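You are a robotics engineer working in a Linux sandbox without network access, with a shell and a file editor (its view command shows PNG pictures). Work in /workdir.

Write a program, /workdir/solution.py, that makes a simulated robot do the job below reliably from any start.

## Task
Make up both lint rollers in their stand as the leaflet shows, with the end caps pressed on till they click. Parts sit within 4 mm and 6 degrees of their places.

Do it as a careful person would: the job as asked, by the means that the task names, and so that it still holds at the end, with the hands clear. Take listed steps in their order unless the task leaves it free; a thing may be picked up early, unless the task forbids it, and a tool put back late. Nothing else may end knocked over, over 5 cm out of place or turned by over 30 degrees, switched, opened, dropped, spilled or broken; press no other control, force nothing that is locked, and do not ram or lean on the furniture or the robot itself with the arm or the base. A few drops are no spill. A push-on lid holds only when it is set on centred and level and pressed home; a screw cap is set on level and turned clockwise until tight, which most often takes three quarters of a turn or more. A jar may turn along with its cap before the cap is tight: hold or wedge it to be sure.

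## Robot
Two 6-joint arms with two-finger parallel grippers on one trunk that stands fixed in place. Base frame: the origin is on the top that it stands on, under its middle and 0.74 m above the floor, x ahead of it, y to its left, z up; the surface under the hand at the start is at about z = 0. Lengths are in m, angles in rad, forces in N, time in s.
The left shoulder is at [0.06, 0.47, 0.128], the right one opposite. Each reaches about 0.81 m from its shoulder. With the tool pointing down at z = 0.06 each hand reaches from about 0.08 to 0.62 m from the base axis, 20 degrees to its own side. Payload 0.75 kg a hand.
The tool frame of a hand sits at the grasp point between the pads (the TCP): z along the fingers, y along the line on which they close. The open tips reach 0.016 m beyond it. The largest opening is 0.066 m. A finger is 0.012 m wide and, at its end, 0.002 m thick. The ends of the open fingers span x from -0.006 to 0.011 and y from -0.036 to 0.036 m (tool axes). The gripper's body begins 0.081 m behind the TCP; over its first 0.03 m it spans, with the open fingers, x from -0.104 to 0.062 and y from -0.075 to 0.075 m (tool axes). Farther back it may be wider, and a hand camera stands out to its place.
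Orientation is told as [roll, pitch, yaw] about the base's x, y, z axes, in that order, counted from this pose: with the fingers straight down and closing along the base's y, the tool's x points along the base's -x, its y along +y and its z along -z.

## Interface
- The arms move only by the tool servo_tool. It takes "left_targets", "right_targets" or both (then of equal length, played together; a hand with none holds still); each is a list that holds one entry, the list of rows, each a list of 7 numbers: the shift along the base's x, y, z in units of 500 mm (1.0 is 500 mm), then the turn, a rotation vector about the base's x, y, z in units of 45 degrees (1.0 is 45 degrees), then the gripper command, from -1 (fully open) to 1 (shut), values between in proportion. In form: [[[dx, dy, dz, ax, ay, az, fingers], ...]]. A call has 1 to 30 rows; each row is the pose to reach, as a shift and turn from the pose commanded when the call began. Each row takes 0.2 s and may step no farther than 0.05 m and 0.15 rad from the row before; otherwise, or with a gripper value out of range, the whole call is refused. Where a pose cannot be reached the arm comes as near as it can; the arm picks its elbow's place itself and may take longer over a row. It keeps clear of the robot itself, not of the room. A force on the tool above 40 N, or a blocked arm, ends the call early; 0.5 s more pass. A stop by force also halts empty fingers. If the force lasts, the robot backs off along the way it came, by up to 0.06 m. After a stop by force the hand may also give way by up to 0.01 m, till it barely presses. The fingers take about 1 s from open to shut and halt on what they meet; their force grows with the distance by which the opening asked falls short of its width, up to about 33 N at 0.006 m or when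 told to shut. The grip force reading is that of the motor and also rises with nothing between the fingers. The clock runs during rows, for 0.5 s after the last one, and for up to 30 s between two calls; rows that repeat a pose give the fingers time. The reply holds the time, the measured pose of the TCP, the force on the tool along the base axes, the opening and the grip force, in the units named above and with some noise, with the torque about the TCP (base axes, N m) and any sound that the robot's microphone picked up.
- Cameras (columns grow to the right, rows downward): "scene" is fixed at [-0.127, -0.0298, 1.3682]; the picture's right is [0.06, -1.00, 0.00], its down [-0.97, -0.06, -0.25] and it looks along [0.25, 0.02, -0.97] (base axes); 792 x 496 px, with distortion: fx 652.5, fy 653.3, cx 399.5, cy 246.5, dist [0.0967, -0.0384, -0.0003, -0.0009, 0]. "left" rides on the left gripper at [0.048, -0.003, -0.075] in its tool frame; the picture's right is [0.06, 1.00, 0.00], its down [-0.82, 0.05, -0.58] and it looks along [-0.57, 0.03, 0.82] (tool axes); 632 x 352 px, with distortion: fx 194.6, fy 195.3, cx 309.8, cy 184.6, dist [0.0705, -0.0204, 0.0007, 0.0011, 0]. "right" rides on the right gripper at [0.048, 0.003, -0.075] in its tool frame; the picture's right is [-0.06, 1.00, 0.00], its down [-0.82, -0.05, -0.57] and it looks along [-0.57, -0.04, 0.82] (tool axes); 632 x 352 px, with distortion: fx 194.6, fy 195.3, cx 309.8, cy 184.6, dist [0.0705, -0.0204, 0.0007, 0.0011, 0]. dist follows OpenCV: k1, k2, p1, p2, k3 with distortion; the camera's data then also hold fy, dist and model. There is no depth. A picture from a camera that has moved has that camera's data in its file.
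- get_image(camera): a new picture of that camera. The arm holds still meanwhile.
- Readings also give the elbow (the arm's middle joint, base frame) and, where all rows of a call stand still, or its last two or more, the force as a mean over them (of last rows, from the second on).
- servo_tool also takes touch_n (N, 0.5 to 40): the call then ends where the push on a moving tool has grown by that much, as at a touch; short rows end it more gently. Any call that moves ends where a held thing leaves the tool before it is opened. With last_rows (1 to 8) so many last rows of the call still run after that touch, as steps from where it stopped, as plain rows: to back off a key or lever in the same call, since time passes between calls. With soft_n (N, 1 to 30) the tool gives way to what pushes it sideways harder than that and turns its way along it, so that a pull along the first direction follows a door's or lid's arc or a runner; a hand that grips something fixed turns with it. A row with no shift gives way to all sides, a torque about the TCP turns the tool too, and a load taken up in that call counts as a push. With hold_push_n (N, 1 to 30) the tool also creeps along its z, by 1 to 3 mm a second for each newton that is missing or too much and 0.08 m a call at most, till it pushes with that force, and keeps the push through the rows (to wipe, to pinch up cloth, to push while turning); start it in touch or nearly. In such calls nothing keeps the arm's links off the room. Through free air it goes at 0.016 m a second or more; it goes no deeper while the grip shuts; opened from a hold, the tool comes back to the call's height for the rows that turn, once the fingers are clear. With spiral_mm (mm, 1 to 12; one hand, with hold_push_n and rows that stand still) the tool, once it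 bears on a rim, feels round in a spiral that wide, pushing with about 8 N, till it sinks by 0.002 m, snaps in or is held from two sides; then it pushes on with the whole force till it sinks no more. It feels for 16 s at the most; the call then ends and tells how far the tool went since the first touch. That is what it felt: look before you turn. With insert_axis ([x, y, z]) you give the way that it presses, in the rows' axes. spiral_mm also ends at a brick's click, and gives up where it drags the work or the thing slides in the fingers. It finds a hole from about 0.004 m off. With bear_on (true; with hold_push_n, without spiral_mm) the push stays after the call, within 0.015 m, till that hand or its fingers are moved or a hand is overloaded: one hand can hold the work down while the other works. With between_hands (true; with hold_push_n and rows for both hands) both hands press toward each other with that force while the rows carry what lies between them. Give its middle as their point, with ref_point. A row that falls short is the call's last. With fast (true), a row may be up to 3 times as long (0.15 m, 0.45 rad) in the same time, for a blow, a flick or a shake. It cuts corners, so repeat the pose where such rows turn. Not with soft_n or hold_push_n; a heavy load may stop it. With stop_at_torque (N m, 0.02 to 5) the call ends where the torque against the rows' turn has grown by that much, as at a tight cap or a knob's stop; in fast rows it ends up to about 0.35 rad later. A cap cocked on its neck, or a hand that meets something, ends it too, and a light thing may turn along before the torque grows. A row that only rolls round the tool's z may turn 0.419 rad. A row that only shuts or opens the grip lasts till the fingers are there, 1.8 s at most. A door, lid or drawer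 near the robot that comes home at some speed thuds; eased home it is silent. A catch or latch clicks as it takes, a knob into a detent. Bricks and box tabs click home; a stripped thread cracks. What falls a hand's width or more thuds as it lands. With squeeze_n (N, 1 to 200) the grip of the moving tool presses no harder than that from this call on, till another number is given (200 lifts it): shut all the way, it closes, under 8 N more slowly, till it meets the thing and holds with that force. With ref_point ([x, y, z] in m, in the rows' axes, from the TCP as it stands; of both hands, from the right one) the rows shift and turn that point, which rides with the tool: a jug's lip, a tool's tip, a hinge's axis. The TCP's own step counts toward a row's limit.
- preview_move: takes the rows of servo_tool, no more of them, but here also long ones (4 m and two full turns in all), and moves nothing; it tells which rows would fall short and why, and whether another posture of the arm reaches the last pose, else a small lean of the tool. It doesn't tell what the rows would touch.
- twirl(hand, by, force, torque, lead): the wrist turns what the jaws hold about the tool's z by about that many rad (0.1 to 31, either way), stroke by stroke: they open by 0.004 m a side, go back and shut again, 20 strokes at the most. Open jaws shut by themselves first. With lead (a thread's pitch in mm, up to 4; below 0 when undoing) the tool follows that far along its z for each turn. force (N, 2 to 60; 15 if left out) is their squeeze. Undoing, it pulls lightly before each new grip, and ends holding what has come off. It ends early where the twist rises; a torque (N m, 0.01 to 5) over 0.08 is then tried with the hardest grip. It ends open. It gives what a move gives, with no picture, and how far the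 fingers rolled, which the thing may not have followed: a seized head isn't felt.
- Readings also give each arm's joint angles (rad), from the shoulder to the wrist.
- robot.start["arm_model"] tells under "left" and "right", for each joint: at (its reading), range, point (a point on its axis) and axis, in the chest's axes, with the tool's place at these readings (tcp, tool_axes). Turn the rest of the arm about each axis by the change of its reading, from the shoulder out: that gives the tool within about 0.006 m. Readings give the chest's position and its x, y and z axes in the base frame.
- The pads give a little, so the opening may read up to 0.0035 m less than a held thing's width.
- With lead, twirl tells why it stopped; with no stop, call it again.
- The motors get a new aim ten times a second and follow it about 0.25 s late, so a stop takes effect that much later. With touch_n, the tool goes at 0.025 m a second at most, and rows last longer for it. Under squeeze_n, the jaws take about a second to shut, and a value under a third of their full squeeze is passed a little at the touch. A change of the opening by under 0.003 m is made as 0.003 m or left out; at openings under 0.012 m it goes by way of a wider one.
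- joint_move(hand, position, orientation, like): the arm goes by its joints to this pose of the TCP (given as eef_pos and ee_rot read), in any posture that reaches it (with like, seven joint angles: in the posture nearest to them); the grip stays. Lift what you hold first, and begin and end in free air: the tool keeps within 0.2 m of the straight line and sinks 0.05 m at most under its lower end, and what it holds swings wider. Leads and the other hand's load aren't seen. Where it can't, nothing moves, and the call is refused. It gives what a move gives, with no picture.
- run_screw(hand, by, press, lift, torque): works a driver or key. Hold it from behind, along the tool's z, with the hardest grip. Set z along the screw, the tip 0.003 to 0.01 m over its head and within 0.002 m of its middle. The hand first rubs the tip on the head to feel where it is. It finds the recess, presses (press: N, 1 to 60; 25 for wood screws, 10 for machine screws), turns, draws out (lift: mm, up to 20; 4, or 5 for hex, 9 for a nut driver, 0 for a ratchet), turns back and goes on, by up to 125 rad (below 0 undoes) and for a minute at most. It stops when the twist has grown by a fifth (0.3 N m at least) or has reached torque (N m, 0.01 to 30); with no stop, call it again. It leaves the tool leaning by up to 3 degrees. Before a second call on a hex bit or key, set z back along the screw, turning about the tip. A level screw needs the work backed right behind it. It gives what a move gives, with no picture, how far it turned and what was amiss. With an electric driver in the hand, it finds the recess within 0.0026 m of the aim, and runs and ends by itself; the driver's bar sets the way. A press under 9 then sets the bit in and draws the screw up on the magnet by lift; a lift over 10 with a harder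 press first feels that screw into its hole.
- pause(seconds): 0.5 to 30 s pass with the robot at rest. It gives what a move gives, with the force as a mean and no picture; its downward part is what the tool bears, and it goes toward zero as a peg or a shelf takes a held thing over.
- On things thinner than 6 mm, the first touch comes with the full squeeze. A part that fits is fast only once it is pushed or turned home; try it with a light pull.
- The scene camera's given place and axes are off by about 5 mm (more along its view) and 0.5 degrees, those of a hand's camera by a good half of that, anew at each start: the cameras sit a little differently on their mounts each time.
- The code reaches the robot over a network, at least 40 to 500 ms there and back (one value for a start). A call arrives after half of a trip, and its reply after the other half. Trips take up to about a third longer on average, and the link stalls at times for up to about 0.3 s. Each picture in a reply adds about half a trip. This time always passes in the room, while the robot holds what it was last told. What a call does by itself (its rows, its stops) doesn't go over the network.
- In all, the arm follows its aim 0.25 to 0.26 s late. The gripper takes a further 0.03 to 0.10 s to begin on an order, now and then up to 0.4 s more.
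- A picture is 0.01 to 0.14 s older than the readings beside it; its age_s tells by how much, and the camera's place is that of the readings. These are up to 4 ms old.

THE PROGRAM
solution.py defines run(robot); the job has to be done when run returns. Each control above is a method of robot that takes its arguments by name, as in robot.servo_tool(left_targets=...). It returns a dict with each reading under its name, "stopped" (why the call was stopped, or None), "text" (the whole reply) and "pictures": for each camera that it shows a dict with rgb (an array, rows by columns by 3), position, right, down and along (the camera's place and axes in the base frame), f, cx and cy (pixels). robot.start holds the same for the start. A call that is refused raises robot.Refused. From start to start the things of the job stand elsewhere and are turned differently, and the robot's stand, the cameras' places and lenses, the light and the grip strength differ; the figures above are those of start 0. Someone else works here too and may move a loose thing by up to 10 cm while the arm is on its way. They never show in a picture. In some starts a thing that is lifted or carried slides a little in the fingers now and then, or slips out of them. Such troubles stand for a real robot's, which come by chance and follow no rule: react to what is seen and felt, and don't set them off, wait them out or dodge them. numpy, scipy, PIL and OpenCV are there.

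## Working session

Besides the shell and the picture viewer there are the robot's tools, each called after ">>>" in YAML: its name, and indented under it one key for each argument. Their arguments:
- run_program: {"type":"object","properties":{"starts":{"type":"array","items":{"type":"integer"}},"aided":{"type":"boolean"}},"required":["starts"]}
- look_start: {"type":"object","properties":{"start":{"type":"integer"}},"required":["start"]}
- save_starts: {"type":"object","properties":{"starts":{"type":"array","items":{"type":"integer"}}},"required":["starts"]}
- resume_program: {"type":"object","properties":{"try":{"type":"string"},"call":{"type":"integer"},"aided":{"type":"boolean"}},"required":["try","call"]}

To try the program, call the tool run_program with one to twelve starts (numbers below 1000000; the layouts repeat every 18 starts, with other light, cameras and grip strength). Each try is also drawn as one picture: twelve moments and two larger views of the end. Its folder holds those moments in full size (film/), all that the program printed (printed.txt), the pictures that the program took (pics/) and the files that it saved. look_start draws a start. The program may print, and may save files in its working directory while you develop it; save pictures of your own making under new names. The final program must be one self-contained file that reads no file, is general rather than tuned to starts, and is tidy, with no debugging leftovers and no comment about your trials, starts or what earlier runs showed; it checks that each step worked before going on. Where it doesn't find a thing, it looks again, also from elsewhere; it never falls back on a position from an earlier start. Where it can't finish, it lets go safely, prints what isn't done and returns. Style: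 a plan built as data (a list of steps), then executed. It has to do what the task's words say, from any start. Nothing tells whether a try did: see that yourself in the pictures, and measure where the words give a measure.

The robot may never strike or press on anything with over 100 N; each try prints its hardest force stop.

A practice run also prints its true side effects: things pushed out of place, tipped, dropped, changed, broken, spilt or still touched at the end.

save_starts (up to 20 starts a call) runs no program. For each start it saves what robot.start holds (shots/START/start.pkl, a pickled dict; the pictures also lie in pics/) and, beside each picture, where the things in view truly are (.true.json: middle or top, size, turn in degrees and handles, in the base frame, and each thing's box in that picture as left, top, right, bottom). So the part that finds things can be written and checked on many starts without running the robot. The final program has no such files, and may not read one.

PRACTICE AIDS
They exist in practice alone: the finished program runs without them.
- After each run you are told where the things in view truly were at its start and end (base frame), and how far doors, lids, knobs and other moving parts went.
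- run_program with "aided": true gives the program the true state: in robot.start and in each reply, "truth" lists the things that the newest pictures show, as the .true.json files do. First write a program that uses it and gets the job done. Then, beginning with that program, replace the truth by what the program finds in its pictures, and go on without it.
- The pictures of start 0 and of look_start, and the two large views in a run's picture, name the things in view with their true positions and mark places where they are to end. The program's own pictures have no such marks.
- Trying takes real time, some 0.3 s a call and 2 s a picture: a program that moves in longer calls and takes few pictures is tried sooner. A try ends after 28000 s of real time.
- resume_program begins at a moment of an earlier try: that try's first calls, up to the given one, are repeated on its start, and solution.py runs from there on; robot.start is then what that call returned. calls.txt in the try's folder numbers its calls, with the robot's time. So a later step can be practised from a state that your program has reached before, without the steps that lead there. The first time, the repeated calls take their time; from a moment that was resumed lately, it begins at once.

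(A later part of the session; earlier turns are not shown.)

```bash
cd /workdir && cat parts/10_geometry.py parts/20_shapes.py parts/30_fit.py
```

```text
from collections import namedtuple
from contextlib import suppress
from copy import copy
from itertools import product

import cv2
import numpy as np
from scipy import ndimage
from scipy.sparse.csgraph import dijkstra
from scipy.spatial.distance import cdist
from scipy.spatial.transform import Rotation

# ---------------------------------------------------------------------------------------------
# Rigid geometry
# ---------------------------------------------------------------------------------------------

X, Y, Z = np.eye(3)
LEVEL = X + Y
MM = 0.001
DEG = np.pi / 180
random = np.random.default_rng(0)


class Trouble(Exception):
    """A step did not go as it should."""


def length(v):
    return np.linalg.norm(v, axis=-1)


def unit(v):
    return np.asarray(v, float) / np.maximum(length(v), 1e-12)[..., None]


def flat(v):
    """The level part of a vector."""
    return np.asarray(v) * LEVEL


def rot(turn):
    return Rotation.from_rotvec(turn).as_matrix()


def turn_of(R):
    return Rotation.from_matrix(R).as_rotvec()


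def swing(a, b):
    """The shortest turn that takes direction a to direction b."""
    axis = np.cross(a, b) + 1e-11 * np.cross(a, [0.6, 0.8, 0.0])
    return unit(axis) * np.arctan2(length(axis), (a * b).sum(-1))[..., None]


def pose(R=np.eye(3), p=np.zeros(3)):
    T = np.zeros(np.broadcast_shapes(np.shape(R)[:-2], np.shape(p)[:-1]) + (4, 4))
    T[..., :3, :3], T[..., :3, 3], T[..., 3, 3] = R, p, 1
    return T


def spun(axis, angle):
    """Poses turned about the x, y or z axis (0, 1 or 2)."""
    T = np.tile(np.eye(4), np.shape(angle) + (1, 1))
    i, j = (axis + 1) % 3, (axis + 2) % 3
    T[..., i, i] = T[..., j, j] = np.cos(angle)
    T[..., j, i], T[..., i, j] = np.sin(angle), -np.sin(angle)
    return T


def inv(T):
    return np.linalg.inv(T)


def apply(T, points):
    return np.asarray(points) @ T[:3, :3].T + T[:3, 3]


def apply_each(poses, points):
    return points @ poses[..., :3, :3].swapaxes(-1, -2) + poses[..., None, :3, 3]


def shifted(T, shift):
    return pose(T[..., :3, :3], T[..., :3, 3] + shift)


def turned(T, turn, pivot):
    R = rot(turn)
    return pose(R, pivot - R @ pivot) @ T


def difference(A, B):
    """The shift and the turn that take pose B to pose A."""
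    turn = turn_of(A[..., :3, :3] @ B[..., :3, :3].swapaxes(-1, -2))
    return np.concatenate([A[..., :3, 3] - B[..., :3, 3], turn], -1)


def between(A, B, count):
    """Poses on the straight way from A to B, without A."""
    move = np.linspace(0, 1, count + 1)[1:, None] * difference(B, A)
    return pose(rot(move[:, 3:]) @ A[:3, :3], A[:3, 3] + move[:, :3])


def axis_pose(foot, axis):
    """A frame at foot whose z runs along axis."""
    return pose(rot(swing(Z, unit(axis))), foot)


def into_span(enter, leave, start, step, low, high):
    """Narrows the stretch of each ray start + t * step to where it lies between low and high."""
    step = np.where(np.abs(step) < 1e-12, 1e-12, step)
    a, b = (low - start) / step, (high - start) / step
    return np.maximum(enter, np.minimum(a, b)), np.minimum(leave, np.maximum(a, b))


def behind_box(eye, points, low, high):
    enter, leave = 0.0, 1.0
    for k in range(3):
        enter, leave = into_span(enter, leave, eye[k], points[:, k] - eye[k], low[k], high[k])
    return leave > enter


def behind_cylinders(eye, points, cylinders):
    """Which points are hidden from eye by any of the cylinders (z0, z1, radius) round the z axis."""
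    z0, z1, radius = np.asarray(cylinders).T[:, :, None]
    ray = points - eye
    a = np.maximum(ray[:, 0] ** 2 + ray[:, 1] ** 2, 1e-14)
    middle = -(ray[:, :2] @ eye[:2]) / a
    half = np.sqrt(np.maximum(middle ** 2 - (eye[:2] @ eye[:2] - radius ** 2) / a, 0))
    enter, leave = into_span(np.maximum(middle - half, 0), np.minimum(middle + half, 1), eye[2], ray[:, 2], z0, z1)
    return (leave > enter).any(0)


def behind_balls(eye, points, centres, radii):
    ray = points - eye
    reach = length(ray)[:, None]
    along = (ray / reach) @ (centres - eye).T
    nearest = np.clip(along, 0, reach)
    return (((centres - eye) ** 2).sum(1) - 2 * nearest * along + nearest ** 2 < radii ** 2).any(1)


def outside(*beyond):
    """Signed distance from a solid, given how far points lie beyond it along each of its axes."""
    return np.sqrt(sum(np.maximum(b, 0) ** 2 for b in beyond)) + np.minimum(np.maximum.reduce(beyond), 0)
# ---------------------------------------------------------------------------------------------
# Shapes: the edges that each thing shows to a camera, and what it hides
# ---------------------------------------------------------------------------------------------

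# What tells the two sides of an edge apart; it is greater on the inner side.
ANY, PALE, BRIGHT, DARK, RED, NOT_RED, BLUE, HAZY, WOOD = range(9)


def edge_rows(points, along, outward, cue):
    """Edge samples as rows of: point, direction of the edge, direction away from the thing, cue."""
    rows = np.empty((len(points), 10))
    rows[:, 0:3], rows[:, 3:6], rows[:, 6:9], rows[:, 9] = points, along, outward, cue
    return rows


def line_edge(a, b, outward, cue, spacing):
    a, b = np.asarray(a, float), np.asarray(b, float)
    count = max(2, int(length(b - a) / spacing))
    return edge_rows(a + (b - a) * ((np.arange(count) + 0.5) / count)[:, None], unit(b - a), outward, cue)


def spokes(count):
    angle = (np.arange(count) + 0.5) * 2 * np.pi / count
    return np.column_stack([np.cos(angle), np.sin(angle), 0 * angle])


def round_about(radial):
    return radial[:, [1, 0, 2]] * [-1, 1, 0]


def rectangle_edges(half_x, half_y, z, cue, spacing):
    corners = [(half_x, half_y, z), (-half_x, half_y, z), (-half_x, -half_y, z), (half_x, -half_y, z)]
    return [line_edge(corners[k], corners[(k + 1) % 4], out, cue, spacing) for k, out in enumerate((Y, -X, -Y, X))]


class Lathe:
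    """A round part: its outline as (height, radius) in mm, the corners that show as rims, the rings that
    show on its ends and the cylinders (from, to, radius) that enclose it."""

    def __init__(self, outline, rims, cue, rings=(), hull=None, clear=False):
        self.outline = np.array(outline, float) * MM
        self.rims, self.cue, self.rings, self.clear = rims, cue, rings, clear
        self.height, self.radius = self.outline.max(0)
        self.corners = np.array([*product((-self.radius, self.radius), (-self.radius, self.radius), (0, self.height))])
        self.hull = np.array(hull) * MM if hull else [(0.0, self.height, self.radius)]
        self.bands = [(a, b) for a, b in zip(self.outline, self.outline[1:]) if b[0] - a[0] > 1.4 * MM]
        self.cores = [(a[0] + 0.1 * MM, b[0] - 0.1 * MM, min(a[1], b[1]) - 0.3 * MM) for a, b in self.bands]

    def radius_at(self, z):
        return np.interp(z, *self.outline.T)

    def edges(self, eye, focal):
        rows = [self.flank(eye, focal, a, b) for a, b in self.bands]
        rows += [self.rim(eye, focal, k) for k in self.rims]
        for z, facing in ((0, eye[2] < 0), (self.height, eye[2] > self.height)):
            if facing and abs(unit(eye - Z * z)[2]) > 0.3:
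                for radius, cue in self.rings:
                    radial = spokes(self.samples(eye, focal, z, 2 * np.pi * radius * MM))
                    rows.append(edge_rows(radial * radius * MM + Z * z, round_about(radial), radial, cue))
        return np.vstack(rows)

    @staticmethod
    def samples(eye, focal, z, extent, least=10):
        return int(np.clip(extent * focal / length(eye - Z * z) / 3, least, 70))

    def flank(self, eye, focal, a, b):
        """Where the line of sight grazes the band between outline corners a and b."""
        middle = (a[0] + b[0]) / 2
        count = self.samples(eye, focal, middle, (b[0] - a[0]) * length(unit(eye - Z * middle)[:2]), 1)
        z, radius = np.tile(a + (b - a) * ((np.arange(count) + 0.5) / count)[:, None], (2, 1)).T
        slope = (b[1] - a[1]) / (b[0] - a[0])
        graze = (radius + slope * (eye[2] - z)) / max(length(eye[:2]), 1e-9)
        angle = np.arctan2(eye[1], eye[0]) + np.repeat([1, -1], count) * np.arccos(np.clip(graze, -1, 1))
        radial = np.column_stack([np.cos(angle), np.sin(angle), 0 * angle])
        points = radial * radius[:, None] + Z * z[:, None]
        return edge_rows(points, unit(radial * slope + Z), radial, self.cue)[np.abs(graze) < 0.95]

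    def rim(self, eye, focal, k):
        """Outline corner k all round; it has the part's cue where it is seen against the background."""
        closed = np.vstack([[0, 0], self.outline, [self.height, 0]])
        z, radius = closed[k + 1]
        radial = spokes(self.samples(eye, focal, z, 2 * np.pi * radius))
        points = radial * radius + Z * z
        normals = [unit(radial * dz - Z * dr) for dz, dr in np.diff(closed[k:k + 3], axis=0)]
        below, above = (((eye - points) * normal).sum(1) > 0 for normal in normals)
        cue = np.where(below != above, self.cue, ANY)
        rows = edge_rows(points, round_about(radial), unit(normals[0] + normals[1]), cue)
        return rows if self.clear else rows[below | above]

    def hides(self, eye, points):
        return np.zeros(len(points), bool) if self.clear else behind_cylinders(eye, points, self.cores)

    def distance(self, points):
        radial, z = np.hypot(points[..., 0], points[..., 1]), points[..., 2]
        return np.minimum.reduce([outside(radial - radius, np.maximum(z0 - z, z - z1)) for z0, z1, radius in self.hull])

    def balls(self):
        """Balls (x, y, z, radius) that fill the part."""
        rows = []
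        for z0, z1, radius in self.hull:
            size = min(radius, max((z1 - z0) / 2, 4 * MM), 12 * MM)
            ring = spokes(6 if radius > size else 1) * (radius - size)
            for z in np.linspace(z0 + size, z1 - size, int(np.ceil((z1 - z0) / size / 2))):
                rows += [[x, y, z, size] for x, y, _ in ring]
        return np.array(rows)


class Box:
    """A solid between two corners, with any edges of it that are looked for."""

    def __init__(self, low, high, rows=()):
        self.low, self.high, self.rows = np.array(low, float), np.array(high, float), rows
        self.corners = np.array([*product(*zip(low, high))])

    def edges(self, eye, focal):
        return np.vstack(self.rows)

    def hides(self, eye, points):
        return behind_box(eye, points, self.low + 0.4 * MM, self.high - 0.4 * MM)

    def distance(self, points):
        return outside(*(np.maximum(self.low[k] - points[..., k], points[..., k] - self.high[k]) for k in range(3)))


class Balls:
    def __init__(self, centres, radii):
        self.centres, self.radii = centres.reshape(-1, 3), np.resize(radii, centres.size // 3)

    def distance(self, points):
        return (cdist(points.reshape(-1, 3), self.centres) - self.radii).min(1).reshape(points.shape[:-1])


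class Board(Box):
    """The felt board with its wooden frame."""
    half, height = np.array([0.140, 0.350]), 0.008

    def __init__(self):
        felt = np.vstack(rectangle_edges(*self.half - 0.0055, self.height, WOOD, 0.008))
        felt[:, 6:9] *= -1
        super().__init__([*-self.half, -0.02], [*self.half, self.height], felt)

    def edges(self, eye, focal):
        """The felt's edge, thinned out where it is far away."""
        rays = self.rows[:, :3] - eye
        pixels = 0.008 * focal * length(np.cross(rays, self.rows[:, 3:6])) / length(rays) ** 2
        return self.rows[np.diff(np.cumsum(np.minimum(pixels / 4, 1) ** 2) // 1, prepend=0) > 0]


class Stand(Box):
    """The block with its two holes (sideways place, radius), each named as it is labelled."""
    half, height, depth = np.array([0.042, 0.085]), 0.046, 0.038
    holes = {"HOME": (0.0423, 0.0111), "TRAVEL": (-0.046, 0.0091)}

    def __init__(self):
        rows = rectangle_edges(*self.half, self.height, ANY, 0.004)
        for y, radius in self.holes.values():
            radial = spokes(32)
            rows.append(edge_rows(radial * radius + [0, y, self.height], round_about(radial), radial, DARK))
        for corner in self.half * [(1, 1), (1, -1), (-1, 1), (-1, -1)]:
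            rows.append(line_edge([*corner, 0.012], [*corner, self.height], unit([*np.sign(corner), 0]), ANY, 0.005))
        super().__init__([*-self.half, 0], [*self.half, self.height], rows)

    def edges(self, eye, focal):
        rows = np.vstack(self.rows)
        beyond = rows[:, :3] + unit(rows[:, :3] - eye) * 0.01
        rows[(rows[:, 9] == ANY) & ~self.hides(eye, beyond), 9] = NOT_RED
        return rows


class Leaflet(Box):
    def __init__(self, half=0.21, height=0.307):
        rows = [line_edge([0, -half, z], [0, half, z], out, BRIGHT, 0.012) for z, out in ((0.002, -Z), (height, Z))]
        rows += [line_edge(out * half, out * half + Z * height, out, BRIGHT, 0.012) for out in (Y, -Y)]
        super().__init__([-0.002, -half, 0], [0.015, half, height], rows)

    def hides(self, eye, points):
        return super().hides(eye, points) & (points[:, 0] > MM)


class Rim(Box):
    """The rim of the washing tub."""
    half, height, width = np.array([0.1215, 0.0915]), 0.089, 0.008

    def __init__(self):
        rows = [side[3:-3] for side in rectangle_edges(*self.half, self.height, BRIGHT, 0.008)]
        super().__init__([*-self.half, self.height - self.width], [*self.half, self.height], rows)

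    def distance(self, points):
        return np.maximum(super().distance(points), (self.half - np.abs(points[..., :2])).min(-1) - self.width)


class Fingers:
    """The fingers as their hand's camera sees them: x, y beyond half the opening and z in mm, in tool axes."""
    lines = [((4.8, -0.2, 15.6), (-3.9, 0.2, 14.9), (0, -1, 1), 0.8),
             ((-2.4, 0.2, 12.6), (-24.0, 6.2, -47.2), (-0.3, -1, 0), 2.0),
             ((8.0, 1.6, 17.4), (15.5, 17.3, -19.7), (1, 0, 1), 1.5),
             ((23.7, 10.7, -43.1), (26.0, 22.2, -44.8), (1, 0, 1), 1.0)]
    corners = [(5, 0, 16), (8, 1.6, 18), (-4, 0, 15), (-24, 6, -47), (-24, 9, -75), (-24, 120, -75), (15, 90, -40)]

    def __init__(self, opening):
        self.opening = opening

    def place(self, points, side):
        return (np.array(points) * MM + Y * self.opening / 2) * [1, side, 1]

    def edges(self, eye, focal):
        return np.vstack([line_edge(*self.place([a, b], side), np.multiply(outward, [1, side, 1]), DARK, spacing * MM)
                          for side in (1, -1) for a, b, outward, spacing in self.lines])

    def hides(self, eye, points):
        return np.zeros(len(points), bool)


PARTS = {
    "pink handle": Lathe([(0, 7), (1, 7.9), (42, 7.9), (56, 9.4), (63, 9.4), (73, 8), (77, 8), (77, 17.5), (80, 17.5),
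                          (80, 10.8), (144, 10.8), (146, 8.7), (146, 3.9), (153.8, 3.9), (155, 2.7)],
                         rims=(1, 7, 8, 10, 14), cue=RED, hull=[(0, 77, 9.4), (77, 80, 17.5), (80, 155, 11)]),
    "white handle": Lathe([(0, 9), (1, 10), (49, 10), (70, 12.1), (82, 12.1), (99, 9.8), (106, 10.8), (106, 26),
                           (108, 26), (108, 21.9), (112, 21.9), (112, 4), (190, 4), (222.8, 4), (224, 2.8)],
< truncated lines 363-366 >
...ue=BLUE, rings=[(4.5, DARK)]),
    "pink cap": Lathe([(0, 16.4), (14.4, 16.4), (16, 14.8)], rims=(0, 1, 2), cue=RED),
    "white cap": Lathe([(0, 19.4), (14.4, 19.4), (16, 17.8)], rims=(0, 1, 2), cue=PALE),
    "cover": Lathe([(0, 25), (130, 25)], rims=(0, 1), cue=HAZY, clear=True),
}
SHAPES = {"board": Board(), "stand": Stand(), "leaflet": Leaflet(), "tub": Rim(), **PARTS}
# ---------------------------------------------------------------------------------------------
# Fitting the shapes' edges to pictures
# ---------------------------------------------------------------------------------------------

STEP = 0.5          # px between the samples across an edge
EDGE_NOISE = 1.2    # px; neighbouring samples err together, so this is more than their scatter


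class Frame:
    """A pose, in the world or riding on another frame."""

    def __init__(self, T, parent=None):
        self.T, self.parent = T, parent

    @property
    def world(self):
        return self.parent.world @ self.T if self.parent else self.T

    def rides_on(self, other):
        return self is other or (self.parent is not None and self.parent.rides_on(other))

    def attach(self, parent):
        self.T, self.parent = (inv(parent.world) if parent else np.eye(4)) @ self.world, parent


class Thing(Frame):
    def __init__(self, name, T, parent=None, shape=None):
        super().__init__(T, parent)
        self.name, self.shape = name, shape or SHAPES[name]

    def at(self, height):
        return apply(self.world, Z * height)

    @property
    def axis(self):
        return self.world[:3, 2]

    @property
    def middle(self):
        return self.at(self.shape.height / 2)

    def hides(self, eye, points):
        back = inv(self.world)
        return self.shape.hides(apply(back, eye), apply(back, points))

    def distance(self, points):
        return self.shape.distance(apply(inv(self.world), points))


def camera_pose(picture):
    axes = np.column_stack([picture["right"], picture["down"], picture["along"]])
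    return pose(rot(turn_of(axes)), picture["position"])


class View(Frame):
    """A picture with its lens, its camera's pose and what of the robot stands in its way."""

    def __init__(self, picture):
        super().__init__(camera_pose(picture))
        self.rgb = cv2.GaussianBlur(picture["rgb"].astype(np.float32), (0, 0), 0.6)
        self.focal = np.array([picture["f"], picture.get("fy", picture["f"])])
        self.centre = np.array([picture["cx"], picture["cy"]])
        self.dist = np.array(picture.get("dist", np.zeros(5)), float)
        self.size = np.array(self.rgb.shape[1::-1])
        self.free = np.ones(self.rgb.shape[:2], bool)
        self.robot_balls, self.reading, self.placed = None, None, False

    @property
    def eye(self):
        return self.world[:3, 3]

    def project(self, points):
        """Pixels of world points; those far outside the field of view land far outside the picture."""
        local = apply(inv(self.world), points)
        depth = np.maximum(local[..., 2], 1e-4)
        x, y = local[..., 0] / depth, local[..., 1] / depth
        k1, k2, p1, p2 = self.dist[:4]
        r2 = np.minimum(x * x + y * y, 1.1 * ((self.size / 2 / self.focal) ** 2).sum())
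        gain = 1 + k1 * r2 + k2 * r2 * r2 + 2 * np.clip(p1 * y + p2 * x, -0.02, 0.02)
        return np.stack([x * gain + p2 * r2, y * gain + p1 * r2], -1) * self.focal + self.centre

    def rays(self, pixels):
        plane = ((np.asarray(pixels, float) - self.centre) / self.focal).reshape(-1, 1, 2)
        plane = cv2.undistortPoints(plane, np.eye(3), self.dist).reshape(-1, 2)
        return unit(np.column_stack([plane, np.ones(len(plane))]) @ self.world[:3, :3].T)

    def shows(self, points, things=()):
        """Which points lie in the picture, with neither the robot nor any of the things before them."""
        pixels = self.project(points)
        seen = ((pixels > 3) & (pixels < self.size - 4)).all(-1)
        column, row = np.rint(pixels[seen]).astype(int).T
        seen[seen] = self.free[row, column]
        if self.robot_balls is not None:
            seen[seen] = ~behind_balls(self.eye, points[seen], *self.robot_balls)
        for thing in things:
            seen[seen] = ~thing.hides(self.eye, points[seen])
        return seen

    def narrowed(self, point, radius):
        """The same view, showing only what is near a point."""
        view, spot = copy(self), np.zeros(self.free.shape, np.uint8)
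        cv2.circle(spot, self.project(point).astype(int).tolist(), int(radius * self.focal[0] / length(point - self.eye)), 1, -1)
        view.free = self.free & (spot > 0)
        return view

    def sample(self, pixels, image=None):
        pixels = pixels.astype(np.float32)
        image = self.rgb if image is None else image
        return cv2.remap(image, pixels[..., 0], pixels[..., 1], cv2.INTER_LINEAR, borderMode=cv2.BORDER_REPLICATE)


class Loose:
    """How far a fit may move a frame: spreads of shift and turn, in axes of its parent, about a pivot of its own."""

    def __init__(self, frame, shift, turn, pivot=np.zeros(3), axes=np.eye(3)):
        self.frame, self.start, self.pivot = frame, frame.T, np.asarray(pivot, float)
        spread = np.concatenate([np.broadcast_to(shift, 3), np.broadcast_to(turn, 3)])
        self.basis = (np.kron(np.eye(2), axes) * spread)[:, spread > 0]

    def set(self, x):
        move = self.basis @ x
        self.frame.T = shifted(turned(self.start, move[3:], apply(self.start, self.pivot)), move[:3])

    def slopes(self, points, pull):
        """How pull . point changes with each parameter, for points that ride on the frame."""
        R = self.frame.parent.world[:3, :3] if self.frame.parent else np.eye(3)
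        arm = points - apply(self.frame.world, self.pivot)
        return np.hstack([pull @ R, np.cross(arm, pull) @ R]) @ self.basis


def cue_fits(inner, outer):
    """For each cue, how well the colours on the two sides of an edge go with it (0 to 1)."""
    red, green, blue = np.moveaxis(np.log((inner + 12) / (outer + 12)), -1, 0)
    light = (red + green + blue) / 6
    tells = np.stack([0 * light + 0.04, np.maximum(light, 0.04), light, -light,
                      red - green + 0.6 * np.maximum(light, 0), blue - red, blue - red, 0 * light + 0.04, green - 0.6 * blue - 0.1])
    return 1 / (1 + np.exp(np.clip(0.5 - tells / 0.03, -20, 20)))


class Outline:
    """The edges of one thing that one view shows, and how the picture runs across them."""

    def __init__(self, view, thing, others):
        self.view, self.thing = view, thing
        T = thing.world
        rows = thing.shape.edges(apply(inv(T), view.eye), view.focal[0])
        rows = rows[view.shows(apply(T, rows[:, :3]), [thing, *(each for each in others if each.name != thing.name)])]
        self.local, self.cue = rows[:, :3], rows[:, 9].astype(int)
        points = apply(T, self.local)
        self.pixels = view.project(points)
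        slope = (view.project(points[:, None] + 1e-5 * np.eye(3)) - self.pixels[:, None]) / 1e-5
        along, outward = (np.einsum("nk,nkj->nj", rows[:, k:k + 3] @ T[:3, :3].T, slope) for k in (3, 6))
        across = unit(along[:, ::-1] * [1, -1])
        self.across = across * np.where((across * outward).sum(1) < 0, -1, 1)[:, None]
        self.pull = np.einsum("nkj,nj->nk", slope, self.across)

    def slopes(self, loose):
        points = apply(self.thing.world, self.local)
        return np.hstack([each.slopes(points, self.pull)
                          * (int(self.thing.rides_on(each.frame)) - int(self.view.rides_on(each.frame)))
                          for each in loose])

    def sides(self):
        """The logarithms of the colours just inside and just outside the thing's silhouette."""
        beside = self.across[:, None] * [[2], [3], [4]]
        colours = np.array([self.view.sample(self.pixels[:, None] + by).mean(1) for by in (-beside, beside)])
        return np.log(colours[:, self.cue == self.thing.shape.cue] + 12)

    def scan(self, reach):
        """Offsets across the edges; there the steepness of the picture, and how like each edge it is (0 to 1)."""
        offsets = np.arange(-reach - 2, reach + 2 + STEP / 2, STEP)
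        pixels = self.pixels[:, None] + self.across[:, None] * offsets[:, None]
        aside = (self.across[:, ::-1] * [1.2, -1.2])[:, None]
        colour = sum(self.view.sample(pixels + k * aside) for k in (-1, 0, 1)) / 3
        steep = length(colour[:, 5:-3] - colour[:, 3:-5]) / np.sqrt(3)
        right_way = cue_fits(colour[:, :-8], colour[:, 8:])[self.cue, np.arange(len(self.cue))]
        contrast = steep / (colour[:, 4:-4].mean(-1) + 40)
        likeness = contrast ** 2 / (contrast ** 2 + 0.02 ** 2) * (0.25 + 0.75 * right_way)
        return offsets[4:-4], steep, likeness

    def match(self, reach):
        """For each sample, how far off the best edge within reach lies and how good it is."""
        offsets, steep, likeness = self.scan(np.ceil(reach) + 1)
        before, here, after = steep[:, :-2], steep[:, 1:-1], steep[:, 2:]
        peaks = ((here >= before) & (here > after)) * likeness[:, 1:-1]
        best = (peaks * np.sqrt(here) * np.exp(-(offsets[1:-1] / reach) ** 2)).argmax(1)
        before, here, after, good = (a[np.arange(len(best)), best] for a in (before, here, after, peaks))
        between = np.clip((after - before) / np.maximum(4 * here - 2 * before - 2 * after, 1e-6), -0.5, 0.5)
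        return offsets[1:-1][best] + STEP * between, good


class Fit:
    """Moves the loose frames till the things' edges lie on the edges in the views. Where they err together,
    coupling is the root of their joint covariance."""

    def __init__(self, views, things, loose, others=(), coupling=None):
        self.views, self.things, self.loose, self.others = views, things, loose, [*things, *others]
        for each in loose:
            each.start = each.frame.T
        self.cuts = np.cumsum([each.basis.shape[1] for each in loose])
        self.x = np.zeros(self.cuts[-1])
        self.covariance = np.eye(len(self.x))
        self.coupling = self.covariance if coupling is None else coupling

    def set(self, x):
        self.x = x
        for each, part in zip(self.loose, np.split(self.coupling @ x, self.cuts[:-1])):
            each.set(part)

    def slopes(self, outlines):
        return np.vstack([outline.slopes(self.loose) for outline in outlines]) @ self.coupling

    def outlines(self):
        found = (Outline(view, thing, self.others) for view in self.views for thing in self.things)
        return [outline for outline in found if len(outline.local)]

    def search(self, rounds=(1.0, 0.3)):
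        """Tries many poses at once, each round in a narrower share of the allowed spread."""
        for share in rounds:
            outlines = self.outlines()
            if not outlines:
                break
            slopes = self.slopes(outlines)
            reach = int(np.clip(3 * share * np.percentile(length(slopes), 80), 4, 45))
            likeness = []
            for outline in outlines:
                _, steep, like = outline.scan(reach)
                likeness.append(like * (steep / (ndimage.maximum_filter1d(steep, 7) + 1e-6)) ** 4)
            chosen = random.permutation(len(slopes))[:400]
            effect, ways = np.linalg.eigh(slopes.T @ slopes / len(slopes))
            ways = ways[:, effect >= min((0.3 / share) ** 2, effect[-1])]
            step = self.anneal(np.float32(slopes[chosen] @ ways / STEP), np.vstack(likeness)[chosen], self.x @ ways, share)
            self.set(self.x + ways @ step)
        return self

    @staticmethod
    def anneal(slopes, likeness, x, share):
        middle, last = likeness.shape[1] // 2, likeness.shape[1] - 1
        rows = np.arange(len(slopes)) * likeness.shape[1]
        elite, scatter = np.zeros((1, len(x))), share * np.eye(len(x))
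        for width in np.geomspace(max(middle / 8, 1.5), 1.0, 7):
            table = ndimage.gaussian_filter1d(ndimage.maximum_filter1d(likeness, 2 * int(width) + 1), width)
            table[:, [0, last]] = table.mean()
            tries = elite[random.integers(len(elite), size=900)] + random.normal(size=(900, len(x))) @ scatter.T
            tries[:len(elite)] = elite
            places = np.clip(tries.astype(np.float32) @ slopes.T + (middle + 0.5), 0, last).astype(np.int32)
            score = table.ravel()[places + rows].mean(1) - 0.006 * ((x + tries) ** 2).sum(1)
            elite = tries[np.argsort(-score)[:40]]
            scatter = 0.6 * np.linalg.cholesky(np.atleast_2d(np.cov(elite.T)) + 1e-6 * np.eye(len(x)))
        return elite[0]

    def refine(self, reaches=(3.0, 2.0, 1.5)):
        """Robust least squares on the nearest edges."""
        for reach in reaches:
            outlines = self.outlines()
            if not outlines:
                break
            wanted, good = np.hstack([outline.match(reach) for outline in outlines])
            slopes = self.slopes(outlines)
            step = np.zeros(len(self.x))
            for scale in np.geomspace(reach, max(reach / 4, 0.45), 6):
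                weight = good / (1 + ((wanted - slopes @ step) / scale) ** 2) ** 2 / EDGE_NOISE ** 2
                self.covariance = np.linalg.inv(slopes.T * weight @ slopes + np.eye(len(step)))
                step = self.covariance @ (slopes.T * weight @ wanted - self.x)
            self.set(self.x + step)
        return self

    def best_of(self, count):
        """Searches and refines several times over, and keeps what the views bear out best."""
        results = []
        for rounds in range(2, count + 2):
            self.set(0 * self.x)
            self.search(np.geomspace(1, 0.3, rounds)).refine()
            results.append((sum(support(self.views, thing, self.others)[0] for thing in self.things),
                            self.x, self.covariance))
        _, x, self.covariance = max(results, key=lambda result: result[0])
        self.set(x)
        return self


def support(views, thing, others=()):
    """The share of a thing's expected edges that the views bear out, and how many samples that rests on."""
    outlines = [Outline(view, thing, others) for view in views]
    matches = [outline.match(1.5) for outline in outlines if len(outline.local)]
    if not matches:
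        return 0.0, 0
    offset, good = np.hstack(matches)
    return float(np.mean(good * np.exp(-(offset / 1.2) ** 2))), len(good)


def best_fit(views, thing, others, spreads, pivot):
    """Fits a thing with each of several spreads (of shift and turn) and keeps what the views bear out best."""
    start, results = thing.T, []
    for shift, turn in spreads:
        thing.T = start
        Fit(views, [thing], [Loose(thing, shift, turn, pivot)], others).search().refine()
        results.append((support(views, thing, others)[0], thing.T))
    _, thing.T = max(results, key=lambda result: result[0])
```

```bash
cd /workdir && tail -16 parts/20_shapes.py && cat parts/40_kinematics.py parts/50_arm.py
```

```text
PARTS = {
    "pink handle": Lathe([(0, 7), (1, 7.9), (42, 7.9), (56, 9.4), (63, 9.4), (73, 8), (77, 8), (77, 17.5), (80, 17.5),
                          (80, 10.8), (144, 10.8), (146, 8.7), (146, 3.9), (153.8, 3.9), (155, 2.7)],
                         rims=(1, 7, 8, 10, 14), cue=RED, hull=[(0, 77, 9.4), (77, 80, 17.5), (80, 155, 11)]),
    "white handle": Lathe([(0, 9), (1, 10), (49, 10), (70, 12.1), (82, 12.1), (99, 9.8), (106, 10.8), (106, 26),
                           (108, 26), (108, 21.9), (112, 21.9), (112, 4), (190, 4), (222.8, 4), (224, 2.8)],
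                          rims=(1, 7, 8, 10, 14), cue=PALE, hull=[(0, 106, 12), (106, 112, 26), (112, 224, 4)]),
    "short roll": Lathe([(0, 16.1), (64, 16.1)], rims=(0, 1), cue=PALE, rings=[(12.6, DARK)]),
    "long roll": Lathe([(0, 19.5), (100, 19.5)], rims=(0, 1), cue=PALE, rings=[(16.8, DARK)]),
    "spool": Lathe([(0, 13.5), (1.3, 14.9), (100.7, 14.9), (102, 13.5)], rims=(1, 2), cue=BLUE, rings=[(4.5, DARK)]),
    "pink cap": Lathe([(0, 16.4), (14.4, 16.4), (16, 14.8)], rims=(0, 1, 2), cue=RED),
    "white cap": Lathe([(0, 19.4), (14.4, 19.4), (16, 17.8)], rims=(0, 1, 2), cue=PALE),
    "cover": Lathe([(0, 25), (130, 25)], rims=(0, 1), cue=HAZY, clear=True),
}
SHAPES = {"board": Board(), "stand": Stand(), "leaflet": Leaflet(), "tub": Rim(), **PARTS}
# ---------------------------------------------------------------------------------------------
# The arm's build. Joint angles may be stacked along any leading axes.
# ---------------------------------------------------------------------------------------------

SIDES = {"left": 1.0, "right": -1.0}
SHOULDER = np.array([0.06, 0.47, 0.128])
UPPER_ARM, FOREARM, HAND = np.array([0.05955, 0.0, 0.3]), 0.3, 0.1997
CHAIN = [(pose(), 2), (pose(), 1), (shifted(spun(1, -90 * DEG), UPPER_ARM), 1), (pose(p=X * FOREARM), 0),
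         (pose(), 1), (pose(), 0)]
TOOL = shifted(spun(1, 90 * DEG), X * HAND)
HAND_CAMERA = np.array([0.0475, -0.0028, -0.0753])
FINGERS_DOWN = np.diag([-1.0, 1.0, -1.0])
LOWEST = np.array([-3.054, -1.815, 0.035, -3.054, -1.833, -3.054])
HIGHEST = np.array([3.054, 1.222, 3.107, 3.054, 2.199, 3.054])
WIDEST, FINGERTIP = 0.066, 0.016
SWEEP = np.array([0.5, 0.5, 0.45, 0.2, 0.25, 0.13])     # about how far the hand sweeps for a radian of each joint
MASSES = [(1, UPPER_ARM / 2, 0.8), (2, X * 0.15, 0.85), (5, np.array([0.08, 0.0, 0.01]), 0.75)]

# Balls (x, y, z, radius) that enclose each link; those of a finger are counted from its inner face.
UPPER_ARM_BALLS = MM * np.array([(0, 0, 160, 42), (0, 0, 220, 42), (0, 0, 285, 42), (60, 0, 300, 72)])
FOREARM_BALLS = MM * np.array([(75, 0, 0, 50), (130, 0, 0, 45), (185, 0, 0, 45), (240, 0, 0, 45), (295, 0, 0, 47)])
GRIPPER_BALLS = MM * np.array([(0, 0, -160, 44), (0, 0, -122, 44), (-82, 0, -113, 37), (-50, 0, -122, 30),
                               (53, 0, -84, 30), (32, 0, -105, 22),
                               *((x, y, -92, 21) for x in (-9, 9) for y in (-58, -35, -12, 12, 35, 58))])
FINGER_BALLS = MM * np.array([(side * x, y, z, radius) for side in (-1, 1) for x, y, z, radius in (
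    (3, 1.5, 13.5, 2.5), (4, 3, 6, 3), (5, 5, -1, 4.5), (7, 7.5, -10, 5.5), (9, 10, -20, 7), (12, 13, -31, 8.5),
    (15, 16, -43, 11), (9, 22, -62, 15), (8, 24, -76, 16))])


def links(base, joints):
    """The frames of the six links, then the tool's."""
    frames = []
    for k, (offset, axis) in enumerate(CHAIN):
        base = base @ offset @ spun(axis, joints[..., k])
        frames.append(base)
    return [*frames, base @ TOOL]


def joints_for(base, tool, bend, margin=0.15):
    """The angles that put the tool at a pose, the wrist bent down (1) or up (-1); NaN where it is out of reach."""
    wrist = inv(base) @ tool @ inv(TOOL)
    x, y, z = np.moveaxis(wrist[..., :3, 3], -1, 0)
    upper, skew = length(UPPER_ARM), np.arctan2(UPPER_ARM[0], UPPER_ARM[2])
    cosine = (x * x + y * y + z * z - upper ** 2 - FOREARM ** 2) / (2 * upper * FOREARM)
    elbow = np.arccos(np.clip(cosine, -1, 1))
    waist = np.arctan2(y, x)
    lean = np.arctan2(np.hypot(x, y), z) - np.arctan2(FOREARM * np.sin(elbow), upper + FOREARM * np.cos(elbow))
    M = spun(1, 90 * DEG - lean - elbow) @ spun(2, -waist) @ wrist
    joints = np.stack(np.broadcast_arrays(
        waist, lean - skew, elbow + skew, np.arctan2(bend * M[..., 1, 0], -bend * M[..., 2, 0]),
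        bend * np.arccos(np.clip(M[..., 0, 0], -1, 1)), np.arctan2(bend * M[..., 0, 1], bend * M[..., 0, 2])), -1)
    within = (elbow > 0.1 + 2 * margin) & ((joints > LOWEST + margin) & (joints < HIGHEST - margin)).all(-1)
    return np.where(within[..., None], joints, np.nan)


def leverage(frames, point):
    """For each joint, a row: how a point that rides on the tool shifts, and how it turns."""
    axes = np.array([frame[:3, axis] for frame, (_, axis) in zip(frames, CHAIN)])
    return np.hstack([np.cross(axes, point - np.array(frames)[:6, :3, 3]), axes])


def load(joints):
    """The torque that the arm's own weight puts on each joint."""
    frames = links(pose(), joints)
    return sum(-9.81 * mass * leverage(frames, apply(frames[link], centre))[:, 2] * (np.arange(6) <= link)
               for link, centre, mass in MASSES)


def body_balls(frames, opening):
    """Centres and radii of the balls of a whole arm, from the shoulder out."""
    finger = FINGER_BALLS + [0, opening / 2, 0, 0]
    groups = [(1, UPPER_ARM_BALLS), (2, FOREARM_BALLS), (6, GRIPPER_BALLS), (6, finger), (6, finger * [1, -1, 1, 1])]
    return (np.concatenate([apply_each(frames[link], balls[:, :3]) for link, balls in groups], -2),
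            np.concatenate([balls[:, 3] for _, balls in groups]))
# ---------------------------------------------------------------------------------------------
# One arm: where it truly is, and how to bring its soft joints to a pose
# ---------------------------------------------------------------------------------------------

SAG = np.array([0.0, 3.7, 1.9, 13.0, 10.0, 0.0]) / 1000             # rad per N m of its own weight
FRICTION = np.array([3.2, 16.5, 7.0, 4.2, 5.5, 2.5]) / 1000         # rad that a moving joint trails its command
STIFFNESS = np.array([120.0, 150.0, 300.0, 120.0, 75.0, 75.0])      # N m per rad

# What lies between the readings and the truth: joint offsets, joint flex, the base's pose, the camera's mount.
OFFSETS, FLEX, BASE, MOUNT = (slice(k, k + 6) for k in (0, 6, 12, 18))
ERROR_SPREAD = np.array([0.025] * 6 + [0.0, 0.005, 0.005, 0.02, 0.02, 0.02]
                        + [0.012, 0.012, 0.003, 0.007, 0.007, 0.007] + [0.003] * 3 + [0.007] * 3)
UNEXPLAINED = np.diag([0.8 * MM] * 3 + [0.15 * DEG] * 3) ** 2


def nudged(T, move):
    return pose(rot(move[..., 3:]) @ T[:3, :3], T[:3, 3] + move[..., :3])


class Arm:
    def __init__(self, robot, side):
        self.robot, self.side, self.held, self.sounds = robot, side, None, []
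        self.shoulder = pose(p=SHOULDER * [1, SIDES[side], 1])
        self.signs = np.array([-SIDES[side], 1, 1, -SIDES[side], 1, -SIDES[side]])
        self.error, self.doubt = np.zeros(24), np.diag(ERROR_SPREAD ** 2)
        self.lead = np.array([-FRICTION, FRICTION])
        self.hand, self.grip = Frame(pose()), WIDEST
        self.take(robot.start)
        self.aim = None
        tool, camera = self.told_tool(self.reading), camera_pose(robot.start["pictures"][side])
        self.told_mount = pose((inv(tool) @ camera)[:3, :3], HAND_CAMERA * [1, SIDES[side], 1])
        self.told_offset = difference(camera, tool @ self.told_mount)[:3]

    # Where the arm is

    @property
    def base(self):
        return nudged(self.shoulder, self.error[BASE])

    @property
    def mount(self):
        return nudged(self.told_mount, self.error[MOUNT])

    @property
    def joints(self):
        return self.reading + self.deflection(self.reading, self.error)

    @staticmethod
    def deflection(reading, error):
        return error[..., OFFSETS] + error[..., FLEX] * load(reading)

    def reading_for(self, joints):
        return joints - self.deflection(joints - self.deflection(joints, self.error), self.error)

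    def told_tool(self, reading):
        return links(self.shoulder, reading)[-1]

    def tool(self, joints):
        return links(self.base, joints)[-1]

    def balls(self):
        return body_balls(links(self.base, self.joints), self.opening)

    def reach(self, tools):
        """The joint angles for tool poses near the present one."""
        joints = joints_for(self.base, tools, np.sign(self.joints[4]), margin=0.0)
        if np.isnan(joints).any():
            raise Trouble(f"the {self.side} hand cannot reach on from here")
        return joints

    def take(self, reply):
        """Takes in the readings of a reply."""
        self.opening = reply[f"{self.side}_opening"]
        self.reading = np.delete(reply[f"{self.side}_joint angles"], 2) * self.signs
        R = Rotation.from_euler("xyz", reply[f"{self.side}_ee_rot"]).as_matrix() @ FINGERS_DOWN
        self.read_as(pose(R, reply[f"{self.side}_eef_pos"]))
        self.sounds += [line for line in reply["text"].splitlines() if line.startswith("heard")]
        if reply["stopped"]:
            self.aim = None
            raise Trouble(f"the {self.side} arm stopped: {reply['stopped']}")
        if self.held and self.opening < 0.01:
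            raise Trouble(f"the {self.release().name} slipped from the fingers")

    def hold(self, part):
        self.held = part
        part.attach(self.hand)

    def release(self):
        part, self.held = self.held, None
        part.attach(None)
        return part

    def read_as(self, tool):
        """Brings the joint readings in line with the finer reading of the tool's pose."""
        frames, weight = links(self.shoulder, self.reading), np.array([4, 4, 4, 1, 1, 1])
        slopes = leverage(frames, tool[:3, 3]) * weight
        miss = difference(tool, frames[-1]) * weight
        self.reading = self.reading + np.linalg.solve(slopes @ slopes.T + 0.005 * np.eye(6), slopes @ miss)
        self.hand.T = self.tool(self.joints)

    def camera_model(self, reading):
        """Where the camera should be by what is known of the errors, and how that depends on them."""
        errors = self.error + 1e-6 * np.eye(25, 24, -1)
        tools = links(nudged(self.shoulder, errors[:, BASE]), reading + self.deflection(reading, errors))[-1]
        cameras = tools @ nudged(self.told_mount, errors[:, MOUNT])
        return cameras[0], difference(cameras[1:], cameras[0]).T / 1e-6

    def find_fingers(self, picture):
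        """Learns from the fingers' edges how the camera sits on the hand."""
        view = View(picture)
        view.T = self.told_mount
        fingers = Thing("fingers", pose(), shape=Fingers(self.opening))
        loose = Loose(view, 2.5 * MM, 0.3 * DEG)
        fit = Fit([view], [fingers], [loose]).best_of(2)
        if support([view], fingers)[0] > 0.5:
            self.error[MOUNT], self.doubt[MOUNT, MOUNT] = loose.basis @ fit.x, loose.basis @ fit.covariance @ loose.basis

    def view_of(self, picture):
        """A picture of the hand's camera, placed by the readings and with the fingers masked."""
        self.read_as(shifted(camera_pose(picture), -self.told_offset) @ inv(self.told_mount))
        view, fingers = View(picture), Fingers(self.opening)
        view.T, view.reading = self.hand.T @ self.mount, self.reading
        mask = np.zeros(view.free.shape, np.uint8)
        for side in (1, -1):
            corners = view.project(apply(self.hand.T, fingers.place(fingers.corners, side)))
            cv2.fillConvexPoly(mask, cv2.convexHull(corners.astype(np.int32)), 1)
        view.free = cv2.dilate(mask, np.ones((9, 9))) == 0
        return view

    def learn_from(self, views, landmarks, others):
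        """Places fresh views by the landmarks in them, and learns the arm's errors from that (a Kalman update)."""
        expected, slopes = zip(*(self.camera_model(view.reading) for view in views))
        slopes = np.vstack(slopes)
        for view, T in zip(views, expected):
            view.T = T
        coupling = np.linalg.cholesky(slopes @ self.doubt @ slopes.T + np.kron(np.eye(len(views)), UNEXPLAINED))
        fit = Fit(views, landmarks, [Loose(view, 1, 1) for view in views], others, coupling).best_of(len(views))
        shares, counts = np.transpose([support(views, each, others) for each in landmarks])
        if counts[shares > 0.45].sum() < max(15, 0.4 * counts.sum()):
            fit.set(0 * fit.x)
            return False
        gain = self.doubt @ slopes.T @ inv(coupling).T
        self.error = self.error + gain @ fit.x
        self.doubt = self.doubt - gain @ (np.eye(len(fit.x)) - fit.covariance) @ gain.T
        for view in views:
            view.placed = True
            if view.reading is self.reading:
                self.hand.T = view.T @ inv(self.mount)
        return True

    # Moving

    def aim_for(self, reading, way):
        """The command that ends at a reading, each joint coming from below (1), above (-1) or resting (0)."""
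        return reading - SAG * load(reading) + (self.lead[0] * (1 - way) + self.lead[1] * (1 + way)) / 2

    def send(self, aim):
        tool = self.told_tool(aim)
        angles = Rotation.from_matrix(tool[:3, :3] @ FINGERS_DOWN).as_euler("xyz")
        try:
            reply = self.robot.joint_move(hand=self.side, position=tool[:3, 3].tolist(), orientation=angles.tolist(),
                                          like=np.insert(aim * self.signs, 2, 0).tolist())
        except self.robot.Refused as refusal:
            raise Trouble(f"a move of the {self.side} arm was refused: {refusal}")
        self.aim = aim
        self.take(reply)

    def move(self, joints):
        """One move by the joints through free air; what it falls short by tells how much they trail."""
        goal = self.reading_for(joints)
        way = np.sign(goal - self.reading) * (np.abs(goal - self.reading) * SWEEP > 0.35 * MM)
        self.send(self.aim_for(goal, way))
        short = np.clip(goal - self.reading, -0.006, 0.006) * np.array([0.6, 0.6, 0.5, 0.3, 0.3, 0.2])
        usual = np.array([-FRICTION, FRICTION])
        self.lead = np.clip(self.lead + short * [way < 0, way > 0], usual - 0.012, usual + 0.012)

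    def follow(self, path):
        for joints in path:
            start = self.joints
            for share in np.linspace(0, 1, int(np.abs(joints - start).max() / 0.6) + 2)[1:]:
                self.move(start + share * (joints - start))

    def wait(self):
        self.take(self.robot.pause(seconds=2))

    def relax(self):
        """Takes the strain off the joints, so that they do not creep on."""
        self.send(self.aim_for(self.reading, 0))

    def goal_for(self, tools):
        """Joint angles that move the hand, as last seen or read, to these poses."""
        return self.reach(tools @ inv(self.hand.T) @ self.tool(self.joints))

    def settle(self, tool, tolerance, point=np.zeros(3)):
        """Moves till a point of the tool lies within tolerance of where the pose puts it; height counts half."""
        def miss():
            return length((apply(self.hand.T, point) - apply(self.tool(goal), point)) * [1, 1, 0.5])

        goal = self.goal_for(tool)
        for tries_left in range(5, -1, -1):
            self.move(goal)
            if miss() < tolerance or not tries_left:
                self.relax()
                if miss() < 1.3 * tolerance:
                    break

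    def play(self, aims, **options):
        """Sends joint commands as servo rows."""
        if self.aim is None:
            self.relax()
        for first in range(0, len(aims), 30):
            batch = np.array(aims[first:first + 30])
            moves = difference(self.told_tool(batch), self.told_tool(self.aim)) / np.repeat([0.5, 45 * DEG], 3)
            rows = np.column_stack([moves, np.full(len(batch), 1 - 2 * self.grip / WIDEST)])
            reply = self.robot.servo_tool(**{f"{self.side}_targets": [rows.tolist()]}, **options)
            self.aim = batch[-1]
            self.take(reply)

    def glide(self, tool, step):
        """A straight move at one step a row, for the way to and from the work."""
        if self.aim is None:
            self.relax()
        move = difference(tool, self.hand.T)
        count = int(max(length(move[:3]) / step, length(move[3:]) / 0.06)) + 1
        readings = np.array([self.reading, *map(self.reading_for, self.goal_for(between(self.hand.T, tool, count)))])
        ways = np.clip(np.diff(readings, axis=0) * count / 0.001, -1, 1)
        aims = [self.aim_for(reading, way) for reading, way in zip(readings, [ways[0], *ways])]
        rest = self.aim_for(readings[-1], 0)
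        self.play([*self.ramp(self.aim, aims[0]), *aims[1:], aims[-1], aims[-1], *self.ramp(aims[-1], rest)])

    @staticmethod
    def ramp(start, end):
        return np.linspace(start, end, int(np.abs(end - start).max() / 0.012) + 2)[1:]

    def push(self, force, point):
        """Bears on what the tool touches with a force that acts at a point, then eases off again."""
        torque = leverage(links(self.base, self.joints), point)[:, :3] @ force
        strained = self.aim_for(self.reading, np.tanh(torque / 0.5)) + torque / STIFFNESS
        rest = self.aim_for(self.reading, 0)
        self.play([*self.ramp(rest, strained), strained, strained, strained, *self.ramp(strained, rest)[::-2][::-1]])

    def set_grip(self, opening, squeeze=200):
        if opening != self.grip:
            if self.aim is None:
                self.relax()
            self.grip = opening
            self.play([self.aim] * 2, squeeze_n=squeeze)
```

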